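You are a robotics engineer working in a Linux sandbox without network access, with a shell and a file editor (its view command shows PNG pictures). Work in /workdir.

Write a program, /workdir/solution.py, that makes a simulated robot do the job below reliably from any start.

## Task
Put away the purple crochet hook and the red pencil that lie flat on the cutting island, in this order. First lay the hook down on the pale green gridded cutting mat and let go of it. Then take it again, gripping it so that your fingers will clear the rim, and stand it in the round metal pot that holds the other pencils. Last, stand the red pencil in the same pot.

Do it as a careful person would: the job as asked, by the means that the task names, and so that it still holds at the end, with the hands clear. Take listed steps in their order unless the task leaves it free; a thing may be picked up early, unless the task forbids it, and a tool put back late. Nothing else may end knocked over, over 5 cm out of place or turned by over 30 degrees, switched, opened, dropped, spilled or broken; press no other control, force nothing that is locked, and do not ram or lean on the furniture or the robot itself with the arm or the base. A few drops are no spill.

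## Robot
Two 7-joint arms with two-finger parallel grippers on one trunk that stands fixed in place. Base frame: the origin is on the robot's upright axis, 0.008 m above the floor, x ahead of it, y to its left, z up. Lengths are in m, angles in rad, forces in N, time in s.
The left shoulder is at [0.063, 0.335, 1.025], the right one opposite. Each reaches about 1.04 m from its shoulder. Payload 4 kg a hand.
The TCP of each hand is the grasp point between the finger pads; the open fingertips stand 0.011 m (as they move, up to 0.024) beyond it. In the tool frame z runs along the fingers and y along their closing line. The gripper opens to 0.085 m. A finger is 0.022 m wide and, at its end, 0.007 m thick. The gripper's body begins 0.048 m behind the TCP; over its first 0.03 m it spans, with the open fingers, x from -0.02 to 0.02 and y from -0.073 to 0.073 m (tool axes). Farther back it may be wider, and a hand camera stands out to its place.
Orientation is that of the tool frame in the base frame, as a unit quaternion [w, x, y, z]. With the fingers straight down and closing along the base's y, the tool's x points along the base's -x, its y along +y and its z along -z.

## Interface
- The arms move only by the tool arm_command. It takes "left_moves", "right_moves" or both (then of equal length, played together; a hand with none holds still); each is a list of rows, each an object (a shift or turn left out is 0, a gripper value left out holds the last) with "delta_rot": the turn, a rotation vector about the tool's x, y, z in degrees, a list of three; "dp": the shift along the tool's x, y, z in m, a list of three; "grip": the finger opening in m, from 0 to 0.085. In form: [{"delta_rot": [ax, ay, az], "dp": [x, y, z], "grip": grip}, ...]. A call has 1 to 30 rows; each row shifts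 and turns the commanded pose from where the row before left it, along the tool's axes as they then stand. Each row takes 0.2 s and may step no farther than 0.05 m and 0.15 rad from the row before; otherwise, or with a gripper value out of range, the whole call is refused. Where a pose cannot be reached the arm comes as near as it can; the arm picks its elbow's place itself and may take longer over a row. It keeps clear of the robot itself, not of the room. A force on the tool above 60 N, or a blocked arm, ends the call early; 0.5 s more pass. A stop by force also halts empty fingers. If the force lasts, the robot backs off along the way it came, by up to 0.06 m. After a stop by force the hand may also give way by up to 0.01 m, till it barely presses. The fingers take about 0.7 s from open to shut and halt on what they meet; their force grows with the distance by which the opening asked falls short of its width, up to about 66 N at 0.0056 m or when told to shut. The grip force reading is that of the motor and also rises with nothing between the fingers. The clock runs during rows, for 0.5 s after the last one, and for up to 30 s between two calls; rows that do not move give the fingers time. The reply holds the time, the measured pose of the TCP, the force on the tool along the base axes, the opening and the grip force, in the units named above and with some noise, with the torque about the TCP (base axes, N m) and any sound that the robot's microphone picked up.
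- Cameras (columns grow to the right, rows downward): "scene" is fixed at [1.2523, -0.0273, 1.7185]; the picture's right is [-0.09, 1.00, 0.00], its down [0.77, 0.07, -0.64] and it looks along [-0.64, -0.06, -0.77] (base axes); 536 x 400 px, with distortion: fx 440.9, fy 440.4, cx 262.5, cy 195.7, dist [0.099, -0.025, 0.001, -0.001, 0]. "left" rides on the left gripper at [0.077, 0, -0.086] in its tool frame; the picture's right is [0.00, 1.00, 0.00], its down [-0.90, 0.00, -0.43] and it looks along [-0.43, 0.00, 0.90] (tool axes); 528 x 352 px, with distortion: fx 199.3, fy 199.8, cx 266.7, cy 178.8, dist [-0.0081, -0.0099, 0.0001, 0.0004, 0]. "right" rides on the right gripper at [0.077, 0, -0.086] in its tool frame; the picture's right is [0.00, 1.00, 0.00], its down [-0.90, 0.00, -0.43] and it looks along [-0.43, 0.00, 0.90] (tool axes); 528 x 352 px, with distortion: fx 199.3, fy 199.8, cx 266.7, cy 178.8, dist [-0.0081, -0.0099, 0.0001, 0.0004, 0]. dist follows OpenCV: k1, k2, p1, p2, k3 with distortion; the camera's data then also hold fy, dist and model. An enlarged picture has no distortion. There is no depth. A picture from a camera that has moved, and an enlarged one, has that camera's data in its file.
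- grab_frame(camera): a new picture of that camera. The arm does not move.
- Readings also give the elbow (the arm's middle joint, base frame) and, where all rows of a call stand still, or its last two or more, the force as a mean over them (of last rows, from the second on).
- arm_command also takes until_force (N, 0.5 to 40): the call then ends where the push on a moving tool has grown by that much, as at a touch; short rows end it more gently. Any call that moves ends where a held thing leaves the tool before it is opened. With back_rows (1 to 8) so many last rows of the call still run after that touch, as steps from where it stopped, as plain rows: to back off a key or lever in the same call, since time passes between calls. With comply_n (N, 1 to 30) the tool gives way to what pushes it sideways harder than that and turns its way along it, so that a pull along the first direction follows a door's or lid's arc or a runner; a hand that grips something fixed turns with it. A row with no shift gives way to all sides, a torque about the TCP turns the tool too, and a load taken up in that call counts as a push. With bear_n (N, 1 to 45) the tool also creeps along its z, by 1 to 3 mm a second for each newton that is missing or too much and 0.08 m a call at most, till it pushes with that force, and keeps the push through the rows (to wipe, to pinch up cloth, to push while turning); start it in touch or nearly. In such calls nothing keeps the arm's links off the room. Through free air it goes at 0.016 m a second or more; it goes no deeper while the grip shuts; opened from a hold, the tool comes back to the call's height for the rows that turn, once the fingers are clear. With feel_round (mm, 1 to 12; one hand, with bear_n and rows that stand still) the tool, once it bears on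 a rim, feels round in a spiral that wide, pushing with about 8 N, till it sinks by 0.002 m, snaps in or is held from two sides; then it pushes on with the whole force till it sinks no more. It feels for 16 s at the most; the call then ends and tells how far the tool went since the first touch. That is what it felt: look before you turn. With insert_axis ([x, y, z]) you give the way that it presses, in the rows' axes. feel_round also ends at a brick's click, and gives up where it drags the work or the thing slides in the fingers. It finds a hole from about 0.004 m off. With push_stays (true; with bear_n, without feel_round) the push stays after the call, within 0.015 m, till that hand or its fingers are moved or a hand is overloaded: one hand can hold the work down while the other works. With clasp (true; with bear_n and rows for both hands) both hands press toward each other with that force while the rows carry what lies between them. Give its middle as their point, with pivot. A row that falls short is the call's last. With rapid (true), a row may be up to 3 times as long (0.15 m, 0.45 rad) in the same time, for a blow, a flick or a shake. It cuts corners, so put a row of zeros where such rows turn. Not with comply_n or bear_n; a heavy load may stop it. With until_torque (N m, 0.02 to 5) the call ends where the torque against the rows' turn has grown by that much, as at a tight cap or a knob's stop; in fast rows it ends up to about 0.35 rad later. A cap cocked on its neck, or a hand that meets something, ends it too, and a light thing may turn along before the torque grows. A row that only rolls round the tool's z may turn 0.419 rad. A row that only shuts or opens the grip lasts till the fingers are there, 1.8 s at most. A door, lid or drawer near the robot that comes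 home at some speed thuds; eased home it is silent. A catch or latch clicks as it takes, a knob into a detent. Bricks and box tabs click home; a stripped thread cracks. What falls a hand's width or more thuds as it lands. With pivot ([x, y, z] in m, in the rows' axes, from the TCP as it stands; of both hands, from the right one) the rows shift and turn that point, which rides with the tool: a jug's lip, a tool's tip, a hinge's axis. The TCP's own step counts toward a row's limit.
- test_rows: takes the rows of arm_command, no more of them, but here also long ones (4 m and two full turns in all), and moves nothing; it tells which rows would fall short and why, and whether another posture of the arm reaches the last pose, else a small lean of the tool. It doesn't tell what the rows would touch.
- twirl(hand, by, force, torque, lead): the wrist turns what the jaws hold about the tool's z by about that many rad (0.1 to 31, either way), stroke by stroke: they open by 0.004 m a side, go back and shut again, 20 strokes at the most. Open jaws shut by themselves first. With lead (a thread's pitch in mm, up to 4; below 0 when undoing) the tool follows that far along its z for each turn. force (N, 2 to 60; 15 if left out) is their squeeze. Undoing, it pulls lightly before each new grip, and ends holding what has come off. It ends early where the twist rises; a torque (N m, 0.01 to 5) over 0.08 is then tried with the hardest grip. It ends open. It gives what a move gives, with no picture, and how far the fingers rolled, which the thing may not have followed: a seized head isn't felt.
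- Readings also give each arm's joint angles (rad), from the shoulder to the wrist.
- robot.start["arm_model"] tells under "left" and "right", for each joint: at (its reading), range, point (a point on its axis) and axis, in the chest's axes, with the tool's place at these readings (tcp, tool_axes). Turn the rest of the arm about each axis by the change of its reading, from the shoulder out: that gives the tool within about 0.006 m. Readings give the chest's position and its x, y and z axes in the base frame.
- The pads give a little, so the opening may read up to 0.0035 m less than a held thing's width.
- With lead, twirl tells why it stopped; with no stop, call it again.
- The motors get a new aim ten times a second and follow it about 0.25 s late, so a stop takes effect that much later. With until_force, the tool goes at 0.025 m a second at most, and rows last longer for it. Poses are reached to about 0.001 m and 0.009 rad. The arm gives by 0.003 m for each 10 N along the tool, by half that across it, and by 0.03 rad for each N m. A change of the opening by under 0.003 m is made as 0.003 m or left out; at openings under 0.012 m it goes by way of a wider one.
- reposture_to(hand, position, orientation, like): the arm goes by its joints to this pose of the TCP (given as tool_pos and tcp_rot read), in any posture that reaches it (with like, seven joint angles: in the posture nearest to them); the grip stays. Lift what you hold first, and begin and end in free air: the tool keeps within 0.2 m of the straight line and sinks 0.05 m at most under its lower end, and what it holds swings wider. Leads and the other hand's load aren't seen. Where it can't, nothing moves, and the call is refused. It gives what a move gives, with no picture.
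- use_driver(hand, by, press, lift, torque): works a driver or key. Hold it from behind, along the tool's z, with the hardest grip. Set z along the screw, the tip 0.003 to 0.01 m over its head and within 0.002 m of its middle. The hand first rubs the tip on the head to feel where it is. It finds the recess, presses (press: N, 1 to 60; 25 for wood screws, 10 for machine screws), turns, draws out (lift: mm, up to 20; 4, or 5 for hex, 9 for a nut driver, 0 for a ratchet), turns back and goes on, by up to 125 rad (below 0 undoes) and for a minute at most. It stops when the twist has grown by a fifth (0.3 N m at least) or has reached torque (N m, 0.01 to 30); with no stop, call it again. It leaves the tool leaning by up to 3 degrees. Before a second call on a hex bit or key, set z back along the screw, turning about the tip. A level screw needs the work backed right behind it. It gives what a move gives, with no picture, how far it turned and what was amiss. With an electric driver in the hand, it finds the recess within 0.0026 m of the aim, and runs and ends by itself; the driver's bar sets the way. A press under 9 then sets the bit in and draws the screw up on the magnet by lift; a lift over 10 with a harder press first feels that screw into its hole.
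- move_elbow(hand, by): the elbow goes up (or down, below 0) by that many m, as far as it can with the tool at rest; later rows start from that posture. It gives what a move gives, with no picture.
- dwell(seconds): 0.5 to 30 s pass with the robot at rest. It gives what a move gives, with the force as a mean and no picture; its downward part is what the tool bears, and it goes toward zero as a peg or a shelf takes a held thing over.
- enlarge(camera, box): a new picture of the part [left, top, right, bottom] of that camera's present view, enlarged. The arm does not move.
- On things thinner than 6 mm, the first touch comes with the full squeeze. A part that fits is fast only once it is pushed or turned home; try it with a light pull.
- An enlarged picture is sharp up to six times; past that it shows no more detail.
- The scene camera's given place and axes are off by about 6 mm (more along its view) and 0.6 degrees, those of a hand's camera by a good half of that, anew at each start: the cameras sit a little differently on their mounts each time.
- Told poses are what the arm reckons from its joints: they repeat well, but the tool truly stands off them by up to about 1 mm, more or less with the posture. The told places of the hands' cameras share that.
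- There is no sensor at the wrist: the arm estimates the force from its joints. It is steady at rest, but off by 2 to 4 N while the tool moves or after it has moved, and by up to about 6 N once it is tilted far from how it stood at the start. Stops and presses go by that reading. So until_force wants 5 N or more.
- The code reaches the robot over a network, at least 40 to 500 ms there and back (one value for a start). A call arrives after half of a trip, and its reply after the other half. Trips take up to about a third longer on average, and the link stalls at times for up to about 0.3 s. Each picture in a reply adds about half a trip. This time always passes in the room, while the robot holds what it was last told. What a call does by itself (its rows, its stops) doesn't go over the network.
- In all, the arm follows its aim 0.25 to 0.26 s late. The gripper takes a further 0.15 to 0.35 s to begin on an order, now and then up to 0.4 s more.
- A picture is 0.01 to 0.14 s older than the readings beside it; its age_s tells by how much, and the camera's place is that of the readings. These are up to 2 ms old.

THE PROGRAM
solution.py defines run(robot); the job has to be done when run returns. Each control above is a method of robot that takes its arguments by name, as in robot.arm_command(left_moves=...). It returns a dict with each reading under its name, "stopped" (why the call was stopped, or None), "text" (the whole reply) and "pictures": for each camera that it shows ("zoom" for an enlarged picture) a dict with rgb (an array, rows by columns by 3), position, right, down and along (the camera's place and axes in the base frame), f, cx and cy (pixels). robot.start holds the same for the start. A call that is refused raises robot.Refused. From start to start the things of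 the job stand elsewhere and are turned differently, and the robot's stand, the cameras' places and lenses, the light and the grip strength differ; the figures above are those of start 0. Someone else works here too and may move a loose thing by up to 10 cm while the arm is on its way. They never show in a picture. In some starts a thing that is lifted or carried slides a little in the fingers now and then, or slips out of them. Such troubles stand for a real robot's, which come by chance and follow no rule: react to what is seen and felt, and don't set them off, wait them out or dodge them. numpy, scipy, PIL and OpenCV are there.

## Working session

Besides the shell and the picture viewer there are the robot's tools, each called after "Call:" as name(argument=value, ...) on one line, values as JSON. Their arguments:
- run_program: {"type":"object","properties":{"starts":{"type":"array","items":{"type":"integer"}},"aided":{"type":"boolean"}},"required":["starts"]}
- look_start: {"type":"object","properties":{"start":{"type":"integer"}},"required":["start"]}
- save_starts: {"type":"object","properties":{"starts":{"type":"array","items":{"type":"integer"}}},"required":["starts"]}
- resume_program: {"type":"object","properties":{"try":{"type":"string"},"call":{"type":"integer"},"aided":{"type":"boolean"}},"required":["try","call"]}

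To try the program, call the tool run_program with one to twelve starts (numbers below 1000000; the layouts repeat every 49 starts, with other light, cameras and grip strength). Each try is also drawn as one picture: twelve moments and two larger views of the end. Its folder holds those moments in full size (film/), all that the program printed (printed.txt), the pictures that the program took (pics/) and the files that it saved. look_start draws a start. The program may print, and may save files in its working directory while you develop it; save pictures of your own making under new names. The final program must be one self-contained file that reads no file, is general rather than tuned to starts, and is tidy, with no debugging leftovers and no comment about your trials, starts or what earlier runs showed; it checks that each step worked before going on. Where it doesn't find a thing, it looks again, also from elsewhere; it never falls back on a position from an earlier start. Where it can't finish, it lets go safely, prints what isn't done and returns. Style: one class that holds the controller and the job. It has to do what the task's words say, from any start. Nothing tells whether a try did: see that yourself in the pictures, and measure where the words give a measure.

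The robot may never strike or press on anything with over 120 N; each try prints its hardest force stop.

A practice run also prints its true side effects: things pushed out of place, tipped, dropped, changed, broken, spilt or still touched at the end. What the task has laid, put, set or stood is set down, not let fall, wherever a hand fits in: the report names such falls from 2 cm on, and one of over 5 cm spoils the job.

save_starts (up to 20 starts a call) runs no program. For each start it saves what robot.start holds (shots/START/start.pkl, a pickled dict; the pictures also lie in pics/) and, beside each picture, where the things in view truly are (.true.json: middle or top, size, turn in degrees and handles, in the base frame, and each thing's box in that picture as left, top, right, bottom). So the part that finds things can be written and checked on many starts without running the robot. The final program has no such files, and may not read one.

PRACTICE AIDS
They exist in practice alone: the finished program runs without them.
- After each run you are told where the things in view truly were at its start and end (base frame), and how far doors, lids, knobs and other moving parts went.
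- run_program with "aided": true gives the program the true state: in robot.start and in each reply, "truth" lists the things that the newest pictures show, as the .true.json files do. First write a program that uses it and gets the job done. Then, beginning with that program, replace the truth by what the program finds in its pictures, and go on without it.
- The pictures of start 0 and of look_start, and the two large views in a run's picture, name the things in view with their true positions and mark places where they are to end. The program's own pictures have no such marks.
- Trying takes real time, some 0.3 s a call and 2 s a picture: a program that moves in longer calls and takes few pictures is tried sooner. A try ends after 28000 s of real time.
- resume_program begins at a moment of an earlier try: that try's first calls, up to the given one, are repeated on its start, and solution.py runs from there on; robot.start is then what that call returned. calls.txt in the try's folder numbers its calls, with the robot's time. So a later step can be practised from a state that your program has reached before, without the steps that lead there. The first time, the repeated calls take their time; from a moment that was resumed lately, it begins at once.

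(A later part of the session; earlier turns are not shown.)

Call:
run_program(starts=[217,225,149,152,365,63,35,169,112,218,267,316], aided=true)

```text
start 217: the program ran to its end; ended at 324 s after 152 calls; force stops 0; side effects: none; picture: runs/057_start217/film.png
truly, at the start (base frame, m): crochet hook middle [0.646, -0.008, 0.937], turned -143.0 degrees; cutting mat top [0.879, 0.084, 0.934], turned -85.0 degrees; pencil middle [0.513, -0.078, 0.936], turned -83.0 degrees; pencil middle [0.441, -0.063, 1.022], turned -85.0 degrees; pencil middle [0.463, -0.06, 1.018], turned -85.0 degrees; pencil middle [0.409, -0.022, 1.019], turned -85.0 degrees; pencil middle [0.485, -0.015, 1.023], turned -85.0 degrees; pencil middle [0.463, 0.009, 1.027], turned -84.0 degrees; pencil pot middle [0.448, -0.027, 0.992], turned -85.0 degrees; pencil middle [0.427, 0.004, 1.016], turned -85.0 degrees; pin box middle [0.583, -0.175, 0.944], turned -85.0 degrees; thread catcher middle [0.34, -0.159, 0.803], turned -85.0 degrees; pattern portfolio middle [0.504, 0.29, 0.976], turned -82.0 degrees; pattern portfolio middle [0.505, 0.282, 0.968], turned -70.0 degrees; pattern portfolio middle [0.502, 0.283, 0.957], turned -81.0 degrees; pattern portfolio middle [0.508, 0.273, 0.938], turned -78.0 degrees
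truly, at the end (base frame, m): crochet hook middle [0.426, -0.048, 1.007], turned -38.0 degrees; cutting mat top [0.879, 0.084, 0.934], turned -85.0 degrees; pencil pot top [0.448, -0.027, 0.936], turned -85.0 degrees; pencil middle [0.483, -0.035, 1.015], turned -93.0 degrees; pattern portfolio middle [0.504, 0.29, 0.976], turned -82.0 degrees; pattern portfolio middle [0.505, 0.282, 0.968], turned -70.0 degrees; pattern portfolio middle [0.502, 0.283, 0.957], turned -81.0 degrees; pattern portfolio middle [0.513, 0.289, 0.947], turned -70.0 degrees; pattern portfolio middle [0.508, 0.273, 0.938], turned -78.0 degrees; pencil middle [0.441, -0.063, 1.022], turned -85.0 degrees
truly, parts that move: near island drawer slides from 0 (shut) to 312 (open) mm: 0 at the start, 0 to 0 on the way, 0 at the end

start 225: the program ran to its end; ended at 487 s after 242 calls; force stops 0; side effects: none; picture: runs/057_start225/film.png
truly, at the start (base frame, m): crochet hook middle [0.661, 0.018, 0.93], turned 84.0 degrees; cutting mat top [0.76, -0.201, 0.927], turned -179.0 degrees; pencil pot top [0.681, 0.238, 0.928], turned -179.0 degrees; pencil middle [0.626, 0.176, 0.928], turned -177.0 degrees; pin box middle [0.523, 0.114, 0.937], turned 1.0 degrees; pencil middle [0.646, 0.225, 1.011], turned -180.0 degrees; pencil middle [0.645, 0.247, 1.014], turned -179.0 degrees; pencil middle [0.69, 0.2, 1.016], turned -179.0 degrees; thread catcher middle [0.557, 0.355, 0.795], turned -179.0 degrees; pencil pot middle [0.681, 0.238, 0.984], turned -179.0 degrees; pencil middle [0.688, 0.276, 1.012], turned -179.0 degrees; pencil middle [0.716, 0.22, 1.02], turned -179.0 degrees; pencil middle [0.713, 0.256, 1.008], turned -179.0 degrees; thread tangle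 middle [0.522, -0.066, 0.932], turned -116.0 degrees; marking chalk middle [0.62, -0.146, 0.931], turned -159.0 degrees; thread tangle middle [0.533, -0.326, 0.932], turned -114.0 degrees
truly, at the end (base frame, m): crochet hook middle [0.661, 0.212, 1.0], turned -39.0 degrees; cutting mat top [0.76, -0.201, 0.927], turned -179.0 degrees; pencil pot top [0.681, 0.237, 0.928], turned -179.0 degrees; pencil middle [0.661, 0.263, 1.007], turned 49.0 degrees; thread tangle middle [0.533, -0.326, 0.932], turned -114.0 degrees; pencil middle [0.646, 0.248, 1.015], turned -178.0 degrees
truly, parts that move: near island drawer slides from 0 (shut) to 312 (open) mm: 0 at the start, 0 to 0 on the way, 0 at the end

start 149: the program ran to its end; ended at 319 s after 161 calls; force stops 0; side effects: none; picture: runs/057_start149/film.png
truly, at the start (base frame, m): crochet hook middle [0.775, -0.017, 0.937], turned 178.0 degrees; cutting mat top [0.774, -0.314, 0.935], turned 176.0 degrees; pencil pot top [0.731, 0.129, 0.936], turned 176.0 degrees; pencil middle [0.671, 0.073, 0.936], turned 178.0 degrees; thread tangle middle [0.548, -0.16, 0.939], turned -121.0 degrees; pin box middle [0.564, 0.019, 0.944], turned 176.0 degrees; marking chalk middle [0.638, -0.248, 0.939], turned -164.0 degrees; thread tangle middle [0.537, -0.42, 0.939], turned -119.0 degrees; thimble middle [0.615, -0.364, 0.946], turned 176.0 degrees; pencil middle [0.695, 0.12, 1.019], turned 176.0 degrees; pencil middle [0.696, 0.142, 1.022], turned 176.0 degrees; thread catcher middle [0.617, 0.256, 0.803], turned 176.0 degrees; pencil middle [0.737, 0.091, 1.024], turned 176.0 degrees; pencil middle [0.742, 0.167, 1.02], turned 176.0 degrees; pencil pot middle [0.731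, 0.129, 0.992], turned 176.0 degrees; pencil middle [0.764, 0.109, 1.027], turned 177.0 degrees
truly, at the end (base frame, m): crochet hook middle [0.71, 0.106, 1.008], turned -48.0 degrees; cutting mat top [0.774, -0.314, 0.935], turned 176.0 degrees; pencil pot top [0.731, 0.129, 0.936], turned 176.0 degrees; pencil middle [0.723, 0.163, 1.015], turned 49.0 degrees; thread tangle middle [0.537, -0.42, 0.939], turned -119.0 degrees; thimble middle [0.615, -0.364, 0.946], turned 176.0 degrees
truly, parts that move: near island drawer slides from 0 (shut) to 312 (open) mm: 0 at the start, 0 to 0 on the way, 0 at the end

start 152: the program ran to its end; ended at 289 s after 148 calls; force stops 0; side effects: none; picture: runs/057_start152/film.png
truly, at the start (base frame, m): crochet hook middle [0.607, 0.002, 0.944], turned 70.0 degrees; cutting mat top [0.906, 0.0, 0.941], turned -95.0 degrees; pencil middle [0.516, -0.092, 0.942], turned -93.0 degrees; pencil middle [0.448, -0.065, 1.029], turned -95.0 degrees; pencil middle [0.47, -0.066, 1.025], turned -96.0 degrees; pencil middle [0.424, -0.018, 1.026], turned -95.0 degrees; pencil middle [0.5, -0.025, 1.03], turned -95.0 degrees; pencil pot middle [0.461, -0.03, 0.999], turned -95.0 degrees; pencil middle [0.447, 0.004, 1.022], turned -95.0 degrees; pencil middle [0.483, 0.002, 1.034], turned -95.0 degrees; pin box middle [0.566, -0.201, 0.951], turned -95.0 degrees; thread catcher middle [0.331, -0.141, 0.81], turned -95.0 degrees; pattern portfolio middle [0.575, 0.271, 0.983], turned -93.0 degrees; pattern portfolio middle [0.574, 0.262, 0.975], turned -81.0 degrees; pattern portfolio middle [0.572, 0.264, 0.964], turned -91.0 degrees; pattern portfolio middle [0.576, 0.253, 0.945], turned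 -88.0 degrees
truly, at the end (base frame, m): crochet hook middle [0.434, -0.045, 1.014], turned -59.0 degrees; cutting mat top [0.906, 0.0, 0.941], turned -95.0 degrees; pencil pot top [0.461, -0.03, 0.943], turned -95.0 degrees; pencil middle [0.493, -0.044, 1.021], turned -92.0 degrees; pattern portfolio middle [0.575, 0.271, 0.983], turned -93.0 degrees; pattern portfolio middle [0.574, 0.262, 0.975], turned -81.0 degrees; pattern portfolio middle [0.572, 0.264, 0.964], turned -91.0 degrees; pattern portfolio middle [0.583, 0.268, 0.954], turned -80.0 degrees; pattern portfolio middle [0.576, 0.253, 0.945], turned -88.0 degrees; pencil middle [0.448, -0.065, 1.029], turned -96.0 degrees
truly, parts that move: near island drawer slides from 0 (shut) to 312 (open) mm: 0 at the start, 0 to 0 on the way, 0 at the end

start 365: the program ran to its end; ended at 451 s after 258 calls; force stops 0; side effects: none; picture: runs/057_start365/film.png
truly, at the start (base frame, m): crochet hook middle [0.865, -0.082, 0.93], turned -116.0 degrees; cutting mat top [0.896, 0.218, 0.927], turned 132.0 degrees; pencil middle [0.787, -0.216, 0.928], turned -47.0 degrees; pattern portfolio middle [0.562, 0.074, 0.968], turned -46.0 degrees; pattern portfolio middle [0.567, 0.067, 0.96], turned -34.0 degrees; pattern portfolio middle [0.565, 0.066, 0.949], turned -44.0 degrees; pattern portfolio middle [0.57, 0.078, 0.939], turned -33.0 degrees; pattern portfolio middle [0.575, 0.062, 0.93], turned -41.0 degrees; pencil middle [0.669, -0.202, 1.008], turned -48.0 degrees; pencil middle [0.671, -0.234, 1.012], turned -48.0 degrees; pencil middle [0.696, -0.177, 1.02], turned -48.0 degrees; thimble middle [0.747, 0.292, 0.938], turned 132.0 degrees; pencil middle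 [0.728, -0.183, 1.016], turned -48.0 degrees; pencil pot middle [0.705, -0.215, 0.984], turned -48.0 degrees; pencil middle [0.721, -0.248, 1.015], turned -48.0 degrees; pencil middle [0.737, -0.233, 1.011], turned -49.0 degrees
truly, at the end (base frame, m): crochet hook middle [0.692, -0.245, 1.0], turned -16.0 degrees; cutting mat top [0.896, 0.218, 0.927], turned 132.0 degrees; pencil pot top [0.705, -0.215, 0.928], turned -48.0 degrees; pencil middle [0.681, -0.19, 1.007], turned 119.0 degrees
truly, parts that move: near island drawer slides from 0 (shut) to 312 (open) mm: 0 at the start, 0 to 0 on the way, 0 at the end

start 63: the program ran to its end; ended at 340 s after 148 calls; force stops 0; side effects: none; picture: runs/057_start63/film.png
truly, at the start (base frame, m): crochet hook middle [0.713, 0.079, 0.942], turned -86.0 degrees; cutting mat top [0.779, -0.207, 0.939], turned -176.0 degrees; pencil middle [0.629, 0.164, 0.941], turned -176.0 degrees; thread tangle middle [0.536, -0.083, 0.944], turned -114.0 degrees; pin box middle [0.529, 0.097, 0.949], turned -176.0 degrees; pencil middle [0.669, 0.227, 1.032], turned 9.0 degrees; thread catcher middle [0.551, 0.338, 0.808], turned -176.0 degrees; marking chalk middle [0.637, -0.159, 0.944], turned -156.0 degrees; pencil middle [0.676, 0.191, 1.02], turned 9.0 degrees; pencil middle [0.691, 0.25, 1.028], turned 9.0 degrees; pencil middle [0.704, 0.175, 1.024], turned 9.0 degrees; thread tangle middle [0.558, -0.342, 0.944], turned -112.0 degrees; thimble middle [0.629, -0.277, 0.95], turned -176.0 degrees; pencil pot middle [0.706, 0.214, 0.997], turned 9.0 degrees; pencil middle [0.739, 0.231, 1.023], turned 8.0 degrees; pencil middle [0.743, 0.21, 1.027], turned 9.0 degrees
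truly, at the end (base frame, m): crochet hook middle [0.706, 0.211, 1.002], turned -135.0 degrees; cutting mat top [0.779, -0.207, 0.939], turned -176.0 degrees; pencil pot top [0.706, 0.214, 0.941], turned 9.0 degrees; pencil middle [0.725, 0.242, 1.02], turned 11.0 degrees; thread tangle middle [0.558, -0.342, 0.944], turned -112.0 degrees; thread catcher middle [0.551, 0.338, 0.808], turned -176.0 degrees
truly, parts that move: near island drawer slides from 0 (shut) to 312 (open) mm: 0 at the start, 0 to 0 on the way, 0 at the end

start 35: the program ran to its end; ended at 291 s after 156 calls; force stops 0; side effects: none; picture: runs/057_start35/film.png
truly, at the start (base frame, m): crochet hook middle [0.691, -0.032, 0.927], turned -57.0 degrees; cutting mat top [0.762, -0.269, 0.924], turned 179.0 degrees; pencil middle [0.644, 0.113, 0.925], turned -180.0 degrees; thread tangle middle [0.53, -0.124, 0.929], turned -119.0 degrees; marking chalk middle [0.624, -0.208, 0.928], turned -161.0 degrees; pin box middle [0.539, 0.056, 0.951], turned -1.0 degrees; thimble middle [0.606, -0.326, 0.935], turned 179.0 degrees; thread tangle middle [0.53, -0.384, 0.929], turned -117.0 degrees; pencil middle [0.666, 0.183, 1.012], turned 178.0 degrees; pencil middle [0.667, 0.161, 1.008], turned 178.0 degrees; cutting mat middle [0.762, -0.269, 0.923], turned 179.0 degrees; thread catcher middle [0.583, 0.294, 0.792], turned 179.0 degrees; near island drawer middle [0.642, -0.156, 0.765], slid to 0.0 (shut 0.0, open 0.312); pencil middle [0.71, 0.134, 1.013], turned 179.0 degrees; pencil middle [0.711, 0.21, 1.009], turned 179.0 degrees; pencil pot middle [0.702, 0.172, 0.981], turned 179.0 degrees
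truly, at the end (base frame, m): crochet hook middle [0.685, 0.146, 0.997], turned -38.0 degrees; cutting mat top [0.762, -0.269, 0.924], turned 179.0 degrees; pencil pot top [0.702, 0.172, 0.925], turned 179.0 degrees; pencil middle [0.691, 0.205, 1.004], turned 54.0 degrees; thread tangle middle [0.53, -0.384, 0.929], turned -117.0 degrees; thimble middle [0.606, -0.326, 0.935], turned 179.0 degrees
truly, parts that move: near island drawer slides from 0 (shut) to 312 (open) mm: 0 at the start, 0 to 0 on the way, 0 at the end

start 169: the program ran to its end; ended at 422 s after 221 calls; force stops 0; side effects: blue square was pushed out of place; picture: runs/057_start169/film.png
truly, at the start (base frame, m): crochet hook middle [0.865, -0.082, 0.93], turned -116.0 degrees; cutting mat top [0.896, 0.218, 0.927], turned 132.0 degrees; pencil middle [0.787, -0.217, 0.928], turned -46.0 degrees; pattern portfolio middle [0.562, 0.074, 0.968], turned -46.0 degrees; pencil middle [0.669, -0.202, 1.008], turned -48.0 degrees; pattern portfolio middle [0.567, 0.067, 0.96], turned -34.0 degrees; pencil middle [0.671, -0.234, 1.012], turned -48.0 degrees; pattern portfolio middle [0.565, 0.066, 0.949], turned -44.0 degrees; pencil middle [0.696, -0.177, 1.02], turned -48.0 degrees; pattern portfolio middle [0.57, 0.078, 0.939], turned -33.0 degrees; pattern portfolio middle [0.575, 0.062, 0.93], turned -41.0 degrees; pencil pot middle [0.705, -0.215, 0.984], turned -48.0 degrees; pencil middle [0.721, -0.248, 1.015], turned -48.0 degrees; pencil middle [0.728, -0.183, 1.016], turned -48.0 degrees; pencil middle [0.737, -0.233, 1.011], turned -49.0 degrees; thread catcher middle [0.697, -0.385, 0.795], turned -48.0 degrees
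truly, at the end (base frame, m): crochet hook middle [0.695, -0.245, 1.0], turned -15.0 degrees; cutting mat top [0.895, 0.218, 0.927], turned 132.0 degrees; pencil pot top [0.705, -0.215, 0.928], turned -48.0 degrees; pencil middle [0.735, -0.202, 1.007], turned -73.0 degrees
truly, parts that move: near island drawer slides from 0 (shut) to 312 (open) mm: 0 at the start, 0 to 0 on the way, 0 at the end

start 112: the program ran to its end; ended at 307 s after 156 calls; force stops 0; side effects: none; picture: runs/057_start112/film.png
truly, at the start (base frame, m): crochet hook middle [0.713, 0.079, 0.942], turned -86.0 degrees; cutting mat top [0.779, -0.208, 0.939], turned -176.0 degrees; pencil middle [0.629, 0.163, 0.941], turned -176.0 degrees; pin box middle [0.529, 0.096, 0.949], turned -176.0 degrees; pencil middle [0.669, 0.226, 1.032], turned 9.0 degrees; thread tangle middle [0.536, -0.084, 0.944], turned -114.0 degrees; thread catcher middle [0.551, 0.338, 0.808], turned -176.0 degrees; pencil middle [0.676, 0.191, 1.02], turned 9.0 degrees; pencil middle [0.692, 0.25, 1.028], turned 9.0 degrees; pencil middle [0.704, 0.175, 1.024], turned 9.0 degrees; pencil pot middle [0.706, 0.213, 0.997], turned 9.0 degrees; pencil middle [0.739, 0.23, 1.023], turned 8.0 degrees; pencil middle [0.743, 0.209, 1.027], turned 9.0 degrees; marking chalk middle [0.637, -0.159, 0.944], turned -156.0 degrees; thread tangle middle [0.558, -0.343, 0.944], turned -112.0 degrees; thimble middle [0.629, -0.278, 0.95], turned -176.0 degrees
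truly, at the end (base frame, m): crochet hook middle [0.722, 0.184, 1.013], turned -155.0 degrees; cutting mat top [0.779, -0.208, 0.939], turned -176.0 degrees; pencil pot top [0.706, 0.213, 0.941], turned 9.0 degrees; pencil middle [0.723, 0.243, 1.02], turned 9.0 degrees; thread tangle middle [0.558, -0.343, 0.944], turned -112.0 degrees; thread catcher middle [0.551, 0.338, 0.808], turned -176.0 degrees
truly, parts that move: near island drawer slides from 0 (shut) to 312 (open) mm: 0 at the start, 0 to 0 on the way, 0 at the end

start 218: the program ran to its end; ended at 437 s after 225 calls; force stops 0; side effects: none; picture: runs/057_start218/film.png
truly, at the start (base frame, m): crochet hook middle [0.865, -0.082, 0.93], turned -116.0 degrees; cutting mat top [0.896, 0.218, 0.927], turned 132.0 degrees; pencil middle [0.787, -0.217, 0.928], turned -46.0 degrees; pattern portfolio middle [0.562, 0.074, 0.968], turned -46.0 degrees; pattern portfolio middle [0.567, 0.067, 0.96], turned -34.0 degrees; pattern portfolio middle [0.565, 0.066, 0.949], turned -44.0 degrees; pattern portfolio middle [0.57, 0.078, 0.939], turned -33.0 degrees; pattern portfolio middle [0.575, 0.062, 0.93], turned -41.0 degrees; pencil middle [0.671, -0.234, 1.012], turned -48.0 degrees; pencil middle [0.669, -0.202, 1.008], turned -48.0 degrees; pencil middle [0.696, -0.177, 1.02], turned -48.0 degrees; pencil middle [0.721, -0.248, 1.015], turned -48.0 degrees; pencil pot middle [0.705, -0.215, 0.984], turned -48.0 degrees; pencil middle [0.728, -0.183, 1.016], turned -48.0 degrees; pencil middle [0.737, -0.233, 1.011], turned -49.0 degrees
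truly, at the end (base frame, m): crochet hook middle [0.695, -0.246, 1.0], turned -9.0 degrees; cutting mat top [0.898, 0.219, 0.927], turned 132.0 degrees; pencil pot top [0.705, -0.215, 0.928], turned -48.0 degrees; pencil middle [0.738, -0.201, 1.007], turned 173.0 degrees
truly, parts that move: near island drawer slides from 0 (shut) to 312 (open) mm: 0 at the start, 0 to 0 on the way, 0 at the end

start 267: the program ran to its end; ended at 454 s after 216 calls; force stops 0; side effects: none; picture: runs/057_start267/film.png
truly, at the start (base frame, m): crochet hook middle [0.865, -0.082, 0.93], turned -116.0 degrees; cutting mat top [0.896, 0.218, 0.927], turned 132.0 degrees; pencil pot top [0.705, -0.215, 0.928], turned -48.0 degrees; pencil middle [0.787, -0.217, 0.928], turned -46.0 degrees; pattern portfolio middle [0.562, 0.074, 0.968], turned -46.0 degrees; pattern portfolio middle [0.567, 0.067, 0.96], turned -34.0 degrees; pattern portfolio middle [0.565, 0.066, 0.949], turned -44.0 degrees; pattern portfolio middle [0.57, 0.078, 0.939], turned -33.0 degrees; pattern portfolio middle [0.575, 0.062, 0.93], turned -41.0 degrees; thimble middle [0.747, 0.292, 0.938], turned 132.0 degrees; pencil middle [0.669, -0.202, 1.008], turned -48.0 degrees; pencil middle [0.671, -0.234, 1.012], turned -48.0 degrees; pencil middle [0.696, -0.177, 1.02], turned -48.0 degrees
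truly, at the end (base frame, m): crochet hook middle [0.694, -0.246, 1.001], turned -12.0 degrees; cutting mat top [0.896, 0.218, 0.927], turned 132.0 degrees; pencil pot top [0.705, -0.215, 0.928], turned -48.0 degrees; pencil middle [0.681, -0.19, 1.007], turned 99.0 degrees
truly, parts that move: near island drawer slides from 0 (shut) to 312 (open) mm: 0 at the start, 0 to 0 on the way, 0 at the end

start 316: the program ran to its end; ended at 722 s after 364 calls; force stops 0; side effects: pencil was dropped, not set down; picture: runs/057_start316/film.png
truly, at the start (base frame, m): crochet hook middle [0.865, -0.082, 0.93], turned -116.0 degrees; cutting mat top [0.896, 0.218, 0.927], turned 132.0 degrees; pencil middle [0.787, -0.216, 0.928], turned -47.0 degrees; pattern portfolio middle [0.562, 0.074, 0.968], turned -46.0 degrees; pattern portfolio middle [0.567, 0.067, 0.96], turned -34.0 degrees; pattern portfolio middle [0.565, 0.066, 0.949], turned -44.0 degrees; pattern portfolio middle [0.57, 0.078, 0.939], turned -33.0 degrees; pattern portfolio middle [0.575, 0.062, 0.93], turned -41.0 degrees; thimble middle [0.747, 0.292, 0.938], turned 132.0 degrees; pencil middle [0.696, -0.176, 1.02], turned -48.0 degrees; pencil middle [0.669, -0.202, 1.008], turned -48.0 degrees; pencil middle [0.671, -0.234, 1.012], turned -48.0 degrees; pencil middle [0.728, -0.183, 1.016], turned -48.0 degrees
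truly, at the end (base frame, m): crochet hook middle [0.695, -0.245, 1.0], turned -13.0 degrees; cutting mat top [0.896, 0.218, 0.927], turned 132.0 degrees; pencil pot top [0.705, -0.215, 0.928], turned -48.0 degrees; pencil middle [0.736, -0.202, 1.007], turned 159.0 degrees
```

```bash
cd /workdir && for s in 169 316; do echo == $s; cat runs/057_start$s/printed.txt; done; cat runs/057_start169/dbg.txt | cut -c1-220 | head -120
```

```text
== 169
== 316
[19 19] find_pot [ 0.704  -0.216   0.9253] [0.53 0.31] [-1.  -1.   1.3]
[19 19] find_rod pencil [ 0.8496 -0.1609  0.9293 -2.3806  0.    ] [3.   3.   0.71 0.09] err al -4.0 ac 2.6 z 1.3 an -0.4
[19 19] find_rod hook [ 0.8033 -0.0505  0.9308 -0.4472  0.    ] [8.   8.   0.99 0.26] err al 3.7 ac 1.7 z 0.8 an 0.4
[20 19] find_pot [ 0.702  -0.225   0.9253] [0.48 0.18] [ -3.  -10.    1.3]
[32 57] find_pot [ 0.706  -0.215   0.9253] [0.54 0.34] [1.  0.  1.3]
[32 57] find_pencils 6
[32 57] find_shafts 6
[32 57] choose_grasp hook left reach 0.014 turn 0 pitch 30 roll 0 skew 0 [ 2.2 55.9]
[39 74] confirm hook [ 0.8017 -0.0504  0.9308 -0.4402  0.    ] [0.99 0.48] err al 2.2 ac 1.7 z 0.8 an 0.8
[41 79] touch True [ 0.812 -0.056  0.952 -0.444  0.524 -0.002] F[-2.8, -0.7, 2.6] over -0.9
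[41 79] feel_top [1.4]
[46 87] check_hold hook w0.0120 centre err al -2.5 ac 3.6 y 0.5
[49 92] touch True [0.738 0.237 0.957 0.534 0.528 0.004] F[-0.5, 1.5, 0.9] over 1.3
[54 97] confirm hook [0.728  0.2309 0.9339 0.5385 0.    ] [0.99 0.28] err al 2.6 ac 1.1 z 0.9 an -0.1
[54 97] choose_grasp hook left reach 0.014 turn 0 pitch 10 roll 0 skew 0 [ 0.1 48.5]
[57 103] confirm hook [0.7275 0.2307 0.9339 0.5392 0.    ] [0.99 0.28] err al 2.1 ac 1.2 z 0.9 an -0.1
[59 108] touch True [0.741 0.238 0.954 0.537 0.182 0.002] F[-0.6, 1.0, 0.4] over -1.4
[59 108] feel_top [1.4 0.9]
[62 112] plan_entry hook cost inf
[64 119] MOVED fabric square [0.926, 0.185, 0.928] None -> [0.882, 0.185, 0.928] None None /lay/travel
[64 119] check_hold hook w0.0120 centre err al -0.8 ac 23.6 y -2.0
[65 120] MOVED fabric square [0.882, 0.185, 0.928] None -> [0.873, 0.184, 0.928] None None /lay
[67 124] touch True [ 0.788  0.311  0.962 -1.97   0.173 -0.351] F[-1.3, 1.6, 0.5] over 8.8
[71 128] confirm hook [ 0.8052  0.3201  0.9336 -1.9478  0.    ] [0.99 0.51] err al -0.7 ac 1.1 z 0.6 an 0.4
[71 128] choose_grasp hook left reach 0.072 turn 180 pitch 50 roll 0 skew 0 [ 1.4 33.5]
[76 142] confirm hook [ 0.8047  0.3214  0.9336 -1.9489  0.    ] [0.99 0.7 ] err al -1.7 ac 0.1 z 0.6 an 0.3
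[78 146] touch True [ 0.774  0.243  0.953  1.191  0.868 -0.   ] F[-1.4, 1.0, 2.1] over 0.3
[78 146] feel_top [1.4 0.9 2.4]
[82 151] plan_entry hook cost inf
[84 154] check_hold hook w0.0120 centre err al 0.8 ac -3.5 y -0.5
[86 158] touch True [0.877 0.317 0.956 0.78  0.882 0.003] F[-1.9, 1.2, 2.6] over 2.7
[92 164] confirm hook [ 0.9373  0.3775  0.9339 -2.3564  0.    ] [0.99 0.54] err al -2.5 ac -0.2 z 0.9 an -0.0
[92 164] choose_grasp hook right reach 0.135 turn 180 pitch 60 roll 0 skew 0 [ 1.9 22.1]
[98 186] untangle reposture [-0.091, -0.185, 0.236, 1.344, -0.243, 1.126, 0.349]
[103 196] confirm hook [ 0.9385  0.3777  0.9339 -2.3668  0.    ] [0.99 0.33] err al -3.5 ac -0.2 z 0.9 an -0.6
[105 201] touch True [0.831 0.273 0.951 0.775 1.057 0.007] F[2.7, -1.3, 1.8] over 0.0
[105 201] feel_top [1.4 0.9 2.4 2.4]
[109 206] plan_entry hook cost 23.4
[115 218] find_pot [ 0.702  -0.225   0.9259] [0.47 0.19] [ -3.  -10.    1.9]
[116 218] measure_hold hook True [0.69 0.5 ] true swing 1.2
[116 218] check_hold hook w0.0060 centre err al 1.9 ac -1.2 y 1.4
[120 231] touch False [ 0.693 -0.272  1.076 -1.919 -0.725  0.053] F[1.1, -0.3, 2.5] dz 2.9
[123 239] find_pot [ 0.702  -0.225   0.9259] [0.47 0.19] [ -3.  -10.    1.9]
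[135 255] find_pot [ 0.705  -0.214   0.9259] [0.52 0.34] [0.  1.  1.9]
[135 255] find_standing hook 1.00
[135 255] find_pencils 6
[135 255] find_shafts 7
   FINAL hook [-10. -30.  16.] span 0.144 105
[135 255] choose_grasp pencil right reach 0.014 turn 180 pitch 40 roll -8 skew 10 [ 45.7 116. ]
[139 266] confirm pencil [ 0.8462 -0.1589  0.9299 -2.386   0.    ] [0.58 0.11] err al -3.0 ac -1.7 z 1.9 an -0.7
[141 271] touch True [ 0.834 -0.175  0.953  0.934  0.696 -0.14 ] F[0.5, -0.6, 0.5] over 0.5
[141 271] feel_top [1.4 0.9 2.4 2.4 0.6]
[143 273] MOVED red [0.787, -0.217, 0.928] -46.0 -> [0.796, -0.222, 0.929] -37.0 90 /pick
[144 275] plan_entry pencil cost inf
[146 280] check_hold pencil w0.0076 centre err al 1.4 ac -0.5 y 0.7
[148 285] touch True [ 0.863 -0.118  0.952 -0.231  0.702  0.175] F[2.2, -0.3, 0.2] over 0.0
[153 291] confirm pencil [ 0.8831 -0.1256  0.9294  2.9122  0.    ] [0.57 0.1 ] err al -2.0 ac -1.1 z 1.4 an -0.1
[153 291] choose_grasp pencil left reach 0.075 turn 180 pitch 40 roll 0 skew 0 [  0.1 102.7]
[160 311] confirm pencil [ 0.8846 -0.1259  0.9294  2.9178  0.    ] [0.98 0.18] err al -3.5 ac -0.7 z 1.4 an 0.2
[162 316] touch True [ 0.805 -0.107  0.951 -0.229  0.698  0.002] F[-2.3, 0.2, 3.0] over -0.7
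[162 316] feel_top [1.4 0.9 2.4 2.4 0.6 1.6]
[165 320] plan_entry pencil cost inf
[167 323] !! /lay/travel: stopped in row 10 (left hand): the held thing left the tool; the commanded pose is now the measured one (np.float64(0.9827586206896551), np.float32(0.17858343))
stopped in row 10 (left hand): the held thing left the tool; the commanded pose is now the measured one
[179 335] find_rod pencil [0.9948 0.0136 0.9325 3.0018 0.    ] [4.   4.   0.99 0.57] err al 8.6 ac 0.9 z 1.5 an 180.0
[179 335] choose_grasp pencil right reach 0.141 turn 180 pitch 40 roll 0 skew 5 [ 7.1 93.5]
[185 352] confirm pencil [0.9901 0.0126 0.9325 2.9892 0.    ] [0.98 0.62] err al 4.1 ac 0.3 z 1.5 an 179.3
[187 357] touch True [ 0.844  0.035  0.953 -0.063  0.7   -0.002] F[0.7, 0.3, 1.4] over -1.5
[187 357] feel_top [1.4 0.9 2.4 2.4 0.6 1.6 0.9]
[189 360] MOVED red [0.907, 0.025, 0.931] 82.0 -> [0.908, 0.029, 0.931] 86.0 90 /pick
[191 362] plan_entry pencil cost 94.9
[197 374] find_pot [ 0.702  -0.225   0.9254] [0.47 0.19] [ -3.  -10.    1.4]
[198 374] measure_hold pencil True [0.46 0.5 ] true swing -0.1
[198 374] check_hold pencil w0.0088 centre err al 4.1 ac 0.1 y 0.2
[201 389] touch False [ 0.72  -0.216  1.075 -2.798 -0.696  0.038] F[4.0, -2.2, 1.7] dz -3.7
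[205 398] find_pot [ 0.702  -0.225   0.9254] [0.47 0.19] [ -3.  -10.    1.4]
[218 417] find_pot [ 0.706  -0.214   0.9254] [0.49 0.34] [1.  1.  1.4]
[218 417] find_standing hook 1.00
[218 417] find_standing pencil 0.90
[218 417] find_pencils 7
[218 417] find_shafts 9
   FINAL hook [-10. -30.  16.] span 0.144 105
   FINAL pencil [30. 13. 23.] span 0.157 16
END 422.1 221 standing {'pencil', 'hook'} cpu 64.401455202
```

View /workdir/runs/057_start169/film.png

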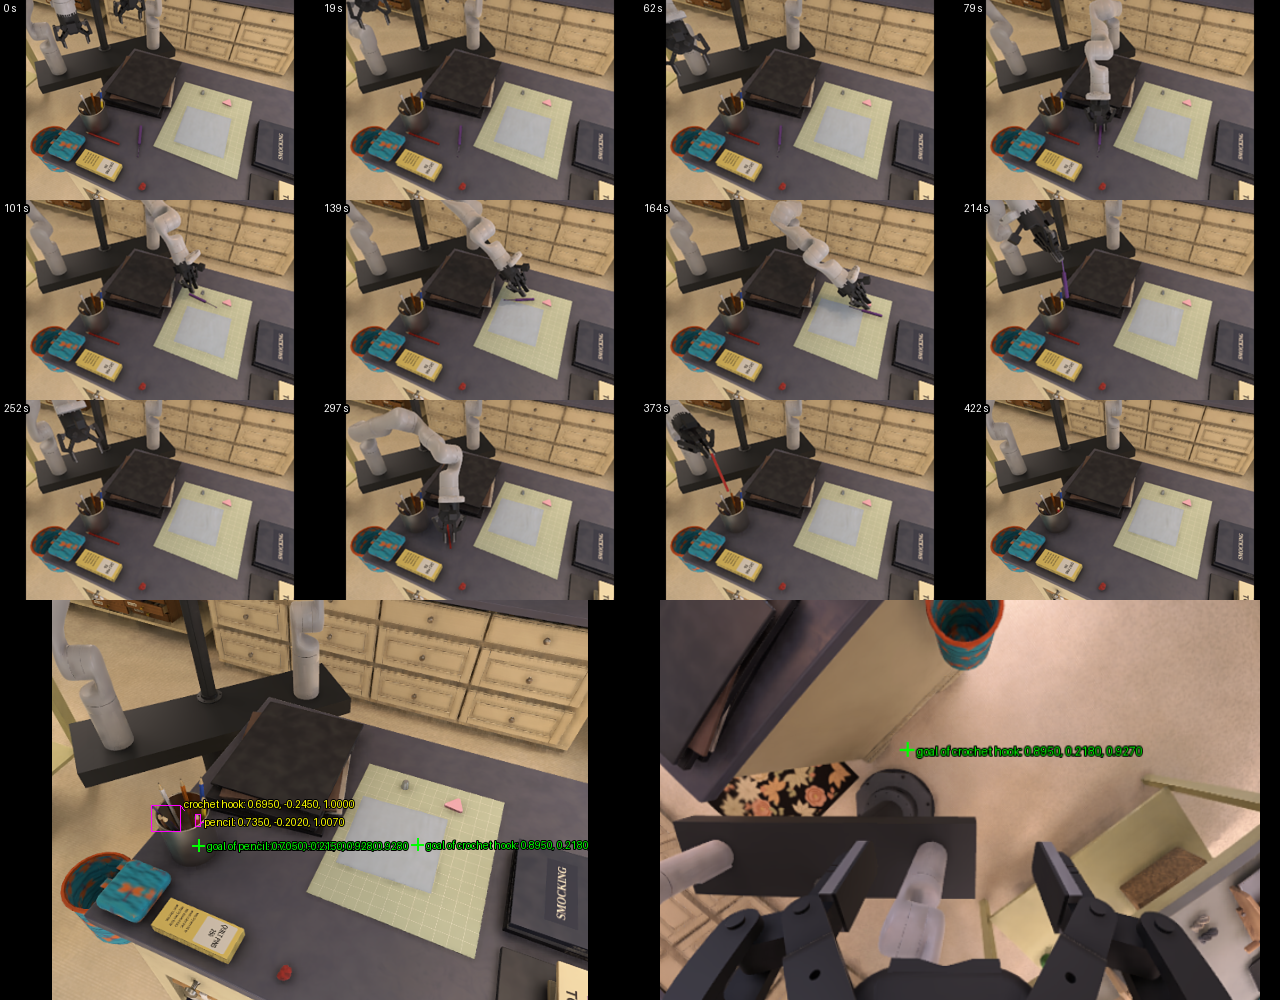

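```bash
cd /workdir && cat runs/057_start316/dbg.txt | cut -c1-200 | grep -v -e feel_top -e find_pot | tail -90
```

```text
[107 218] find_pencils 6
[107 218] find_shafts 7
   FINAL hook [-10. -30.  16.] span 0.144 105
[107 218] choose_grasp pencil right reach 0.014 turn 180 pitch 40 roll -8 skew 10 [ 81.3 127.9]
[112 231] confirm pencil [ 0.8459 -0.1615  0.9279 -2.3878  0.    ] [0.61 0.  ] err al -0.2 ac 0.6 z -0.1 an 0.2
[114 236] touch True [ 0.834 -0.178  0.952  0.925  0.702 -0.138] F[3.3, -1.9, 1.6] over 1.6
[116 238] MOVED red [0.787, -0.216, 0.928] -47.0 -> [0.795, -0.224, 0.929] -37.0 90 /pick
[118 241] plan_entry pencil cost inf
[120 246] check_hold pencil w0.0077 centre err al 2.1 ac -0.9 y -0.6
[122 251] touch True [ 0.847 -0.125  0.952 -0.143  0.701  0.168] F[-0.9, -3.0, 1.6] over 2.2
[126 255] confirm pencil [ 0.8672 -0.1312  0.9279  3.0012  0.    ] [0.61 0.  ] err al -1.3 ac 1.8 z -0.1 an -0.0
[126 255] choose_grasp pencil left reach 0.040 turn 180 pitch 50 roll 4 skew 0 [  4.3 112.7]
[134 277] confirm pencil [ 0.8688 -0.1306  0.9279  2.9907  0.    ] [0.65 0.07] err al -2.8 ac 0.2 z -0.1 an -0.6
[136 282] touch True [ 0.818 -0.122  0.949 -0.142  0.875  0.068] F[0.4, -3.4, -2.7] over 0.6
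[139 286] plan_entry pencil cost inf
[141 290] check_hold pencil w0.0088 centre err al 0.9 ac -10.0 y 0.2
[143 295] touch True [ 0.817  0.28   0.955  0.461  0.878 -0.004] F[0.0, -1.7, -3.3] over 2.8
[148 300] confirm pencil [ 0.8645  0.3008  0.9309 -2.6915  0.    ] [0.63 0.11] err al -1.7 ac -0.3 z -0.1 an -0.2
[148 300] choose_grasp pencil right reach 0.141 turn 180 pitch 40 roll 0 skew 0 [  0.8 103.2]
[153 318] confirm pencil [ 0.8669  0.3015  0.9309 -2.6821  0.    ] [1.   0.18] err al -4.2 ac 0.9 z -0.1 an 0.3
[155 324] touch True [0.735 0.236 0.953 0.462 0.703 0.006] F[2.5, -3.4, 1.6] over -0.2
[159 329] plan_entry pencil cost 104.7
[162 339] !! /stand/travel: stopped in row 8 (right hand): the held thing left the tool; the commanded pose is now the measured one (np.float64(0.996551724137931), np.float32(0.1775169))
stopped in row 8 (right hand): the held thing left the tool; the commanded pose is now the measured one
[175 359] find_rod pencil [ 0.6009  0.0057  0.9754 -0.1092  0.0001] [4.   4.   0.99 0.83] err al -0.7 ac 0.9 z -0.6 an 0.7
[175 359] choose_grasp pencil left reach 0.110 turn 0 pitch 20 roll 0 skew 0 [  1.6 120.4]
[181 376] confirm pencil [ 0.601   0.0067  0.9754 -0.1284  0.0001] [0.81 1.31] err al -0.7 ac 0.4 z -0.6 an -0.4
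[183 380] touch True [ 0.712 -0.008  0.998 -0.128  0.35  -0.   ] F[0.3, -3.2, -0.4] over -0.4
[187 385] plan_entry pencil cost inf
[189 391] check_hold pencil w0.0077 centre err al 0.4 ac -0.7 y -0.1
[191 396] touch True [ 0.751  0.241  0.955 -2.085  0.341 -0.354] F[0.4, 0.6, -0.3] over 1.8
[195 400] !! /lay/confirm: the pencil is not where it was expected (array([ 0.813 ,  0.3356,  0.9311, -2.0744,  0.    ]), np.float64(0.27586206896551724), np.float32(0.47331482))
the pencil is not where it was expected
[206 416] find_rod pencil [ 0.8129  0.3344  0.9311 -2.0724  0.    ] [4.   4.   0.98 0.2 ] err al -0.9 ac 1.1 z 0.1 an 0.3
[206 416] choose_grasp pencil right reach 0.141 turn 180 pitch 40 roll 0 skew -5 [  2.5 103.1]
[214 438] confirm pencil [ 0.8125  0.3369  0.9311 -2.0662  0.    ] [0.99 0.15] err al -2.9 ac 0.1 z 0.1 an 0.6
[216 444] touch True [0.742 0.207 0.953 0.99  0.707 0.001] F[3.3, -1.4, 0.9] over -0.9
[219 448] plan_entry pencil cost 104.9
[226 462] measure_hold pencil True [14.21  0.5 ] true swing 16.1
[226 462] check_hold pencil w0.0077 centre err al 5.9 ac -15.9 y 0.5
[226 462] !! /stand: the pencil has turned in the fingers (np.float64(14.209353319244396), np.float64(0.5))
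the pencil has turned in the fingers
[226 462] plan_entry pencil cost 112.2
[229 469] !! /stand/travel: stopped in row 19 (right hand): the held thing left the tool; the commanded pose is now the measured one (np.float64(14.209353319244396), np.float64(0.5))
stopped in row 19 (right hand): the held thing left the tool; the commanded pose is now the measured one
[241 486] find_rod pencil [ 0.7006 -0.1621  0.9282  1.0526  0.    ] [4.   4.   0.98 0.27] err al -1.3 ac -1.0 z 0.2 an 0.3
[241 486] choose_grasp pencil right reach 0.110 turn 0 pitch 20 roll 4 skew -10 [ 79.3 163.1]
[246 498] confirm pencil [ 0.7012 -0.1653  0.9282  1.0672  0.    ] [0.89 0.94] err al -3.8 ac -1.9 z 0.2 an 1.1
[248 503] touch True [ 0.753 -0.066  0.952  0.89   0.353  0.069] F[2.3, -2.4, 0.9] over 0.6
[250 506] MOVED red [0.74, -0.091, 0.928] 150.0 -> [0.736, -0.088, 0.929] 141.0 90 /pick
[252 508] plan_entry pencil cost inf
[254 512] check_hold pencil w0.0077 centre err al 2.5 ac 1.2 y -0.8
[257 518] touch True [ 0.804 -0.109  0.953  0.059  0.352  0.171] F[2.1, -1.7, 0.8] over 2.2
[261 522] confirm pencil [ 0.6926 -0.1203  0.9282  0.0653  0.    ] [1.   1.07] err al -2.6 ac -0.9 z 0.2 an -0.3
[261 522] choose_grasp pencil left reach 0.110 turn 0 pitch 40 roll 4 skew -5 [  7.8 129.7]
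[267 542] confirm pencil [ 0.694  -0.1188  0.9282  0.063   0.    ] [0.66 0.75] err al -1.1 ac 0.4 z 0.2 an -0.4
[269 547] touch True [ 0.797 -0.11   0.951 -0.022  0.697  0.066] F[0.8, -2.2, -4.5] over 0.1
[272 552] plan_entry pencil cost inf
[274 556] !! /lay/travel: stopped in row 16 (left hand): the held thing left the tool; the commanded pose is now the measured one (np.float64(0.6586206896551724), np.float32(0.75025475))
stopped in row 16 (left hand): the held thing left the tool; the commanded pose is now the measured one
[287 570] find_rod pencil [0.7573 0.1553 0.9312 0.3396 0.    ] [4.   4.   0.98 0.23] err al 0.3 ac -1.2 z -0.8 an -0.5
[287 570] choose_grasp pencil left reach 0.141 turn 0 pitch 30 roll 4 skew 0 [  5.9 121.2]
[291 581] confirm pencil [0.7544 0.156  0.9312 0.3387 0.    ] [0.5  0.29] err al -2.2 ac 0.4 z -0.8 an -0.6
[293 586] touch True [0.885 0.203 0.954 0.338 0.525 0.067] F[0.2, -2.3, -2.6] over -0.0
[295 589] MOVED fabric square [0.926, 0.185, 0.928] None -> [0.927, 0.18, 0.928] None None /pick
[296 591] plan_entry pencil cost inf
[298 598] check_hold pencil w0.0080 centre err al 3.0 ac -0.1 y 0.6
[300 602] touch True [ 0.73   0.223  0.955 -2.233  0.52  -0.345] F[-0.2, -1.3, 1.7] over 1.9
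[304 606] !! /lay/confirm: the pencil is not where it was expected None
the pencil is not where it was expected
[316 622] find_rod pencil [ 0.8206  0.3259  0.9311 -2.2252  0.    ] [4.   4.   0.98 0.21] err al -1.4 ac 1.3 z 0.1 an -0.5
[316 622] choose_grasp pencil right reach 0.141 turn 180 pitch 40 roll 0 skew 0 [  0.  103.1]
[322 639] confirm pencil [ 0.8205  0.3278  0.9311 -2.2229  0.    ] [0.99 0.24] err al -2.9 ac 0.2 z 0.1 an -0.4
[324 644] touch True [0.73  0.209 0.953 0.922 0.704 0.001] F[2.4, -1.0, 2.6] over -0.8
[327 649] plan_entry pencil cost 104.9
[334 663] measure_hold pencil True [-3.67  0.5 ] true swing -1.9
[334 663] check_hold pencil w0.0088 centre err al 1.2 ac 2.0 y 0.6
[334 663] !! /stand: the pencil has turned in the fingers (np.float64(-3.666929888837304), np.float64(0.5))
the pencil has turned in the fingers
[334 663] plan_entry pencil cost 94.1
[339 667] measure_hold pencil True [-3.9  0.5] true swing -2.4
[339 667] check_hold pencil w0.0088 centre err al 1.9 ac -1.3 y 0.8
[342 683] touch True [ 0.72  -0.216  1.076 -2.792 -0.768  0.044] F[1.9, -1.8, 4.4] dz -0.6
[361 716] find_standing hook 1.00
[361 716] find_standing pencil 0.97
[361 716] find_pencils 7
[361 716] find_shafts 8
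   FINAL hook [-10. -30.  16.] span 0.144 105
   FINAL pencil [31. 13. 23.] span 0.158 15
END 721.9 364 standing {'hook', 'pencil'} cpu 97.479511242
```

View /workdir/runs/057_start316/film.png

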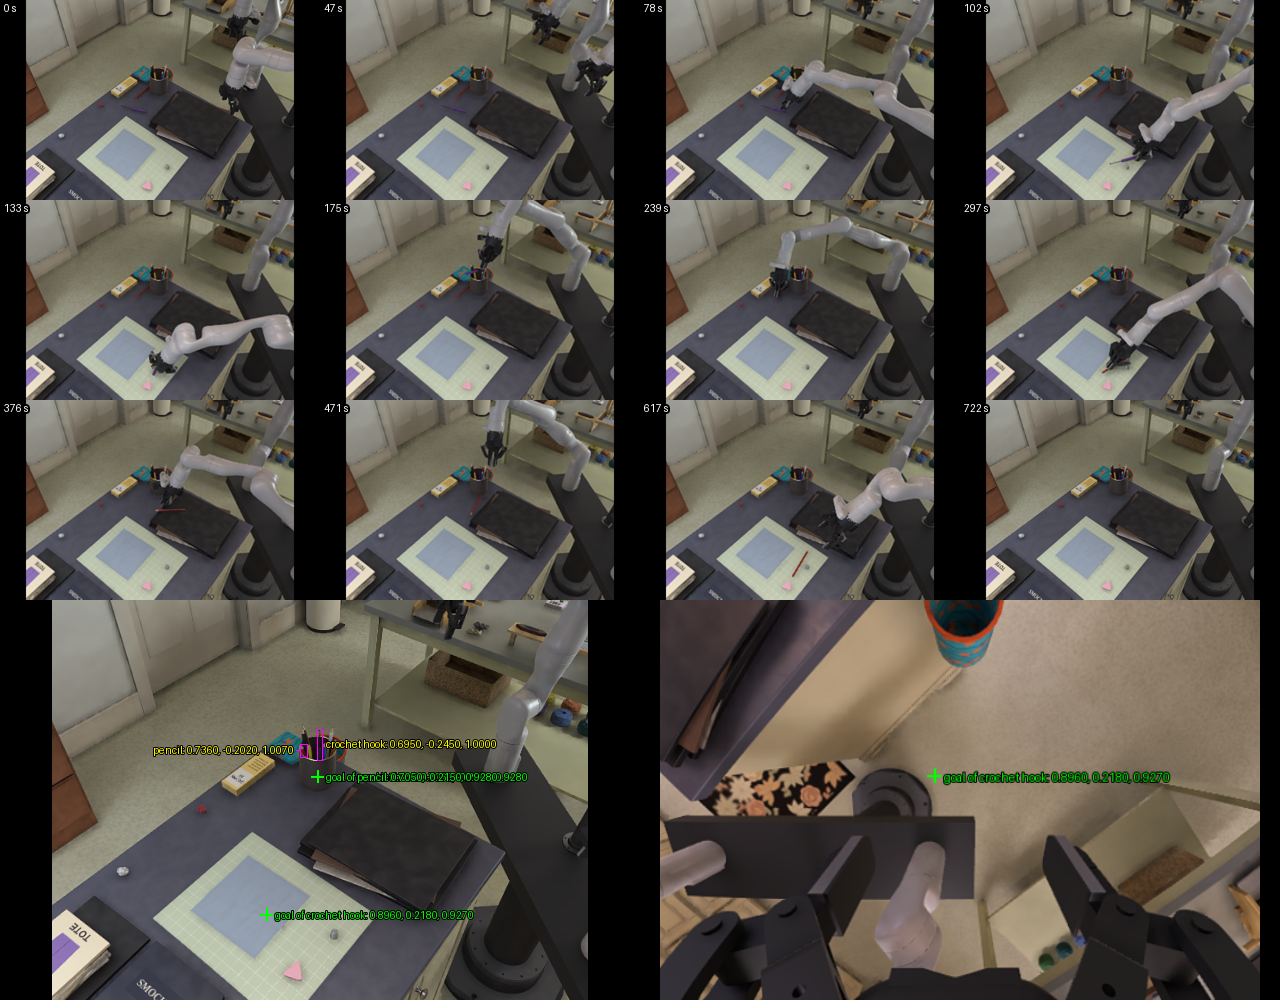

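```bash
cd /workdir && ls runs/057_start316 && grep -rl "dropped" runs/*/ --include=*.txt --include=*.json | head; sed -n 222,232p runs/057_start316/calls.txt | cut -c1-400; echo; for f in runs/*/printed.txt; do n=$(grep -c "^stopped.*left the tool" $f); if [ $n -ge 2 ]; then echo $f $n; fi; done
```

```text
calls.txt
dbg.txt
film
film.png
log.pkl
pics
printed.txt
solution.py
222 461.0 s arm_command
223 461.9 s arm_command
224 462.2 s test_rows
225 462.5 s enlarge
226 462.9 s enlarge
227 464.0 s test_rows
228 464.5 s test_rows
229 469.2 s arm_command
230 470.7 s arm_command
231 471.2 s test_rows
232 477.6 s arm_command

runs/030_start109/printed.txt 2
runs/046_start33/printed.txt 5
runs/046_start35/printed.txt 4
runs/046_start38/printed.txt 2
runs/046_start39/printed.txt 3
runs/047_start44/printed.txt 3
runs/047_start45/printed.txt 2
runs/047_start46/printed.txt 2
runs/047_start47/printed.txt 3
```

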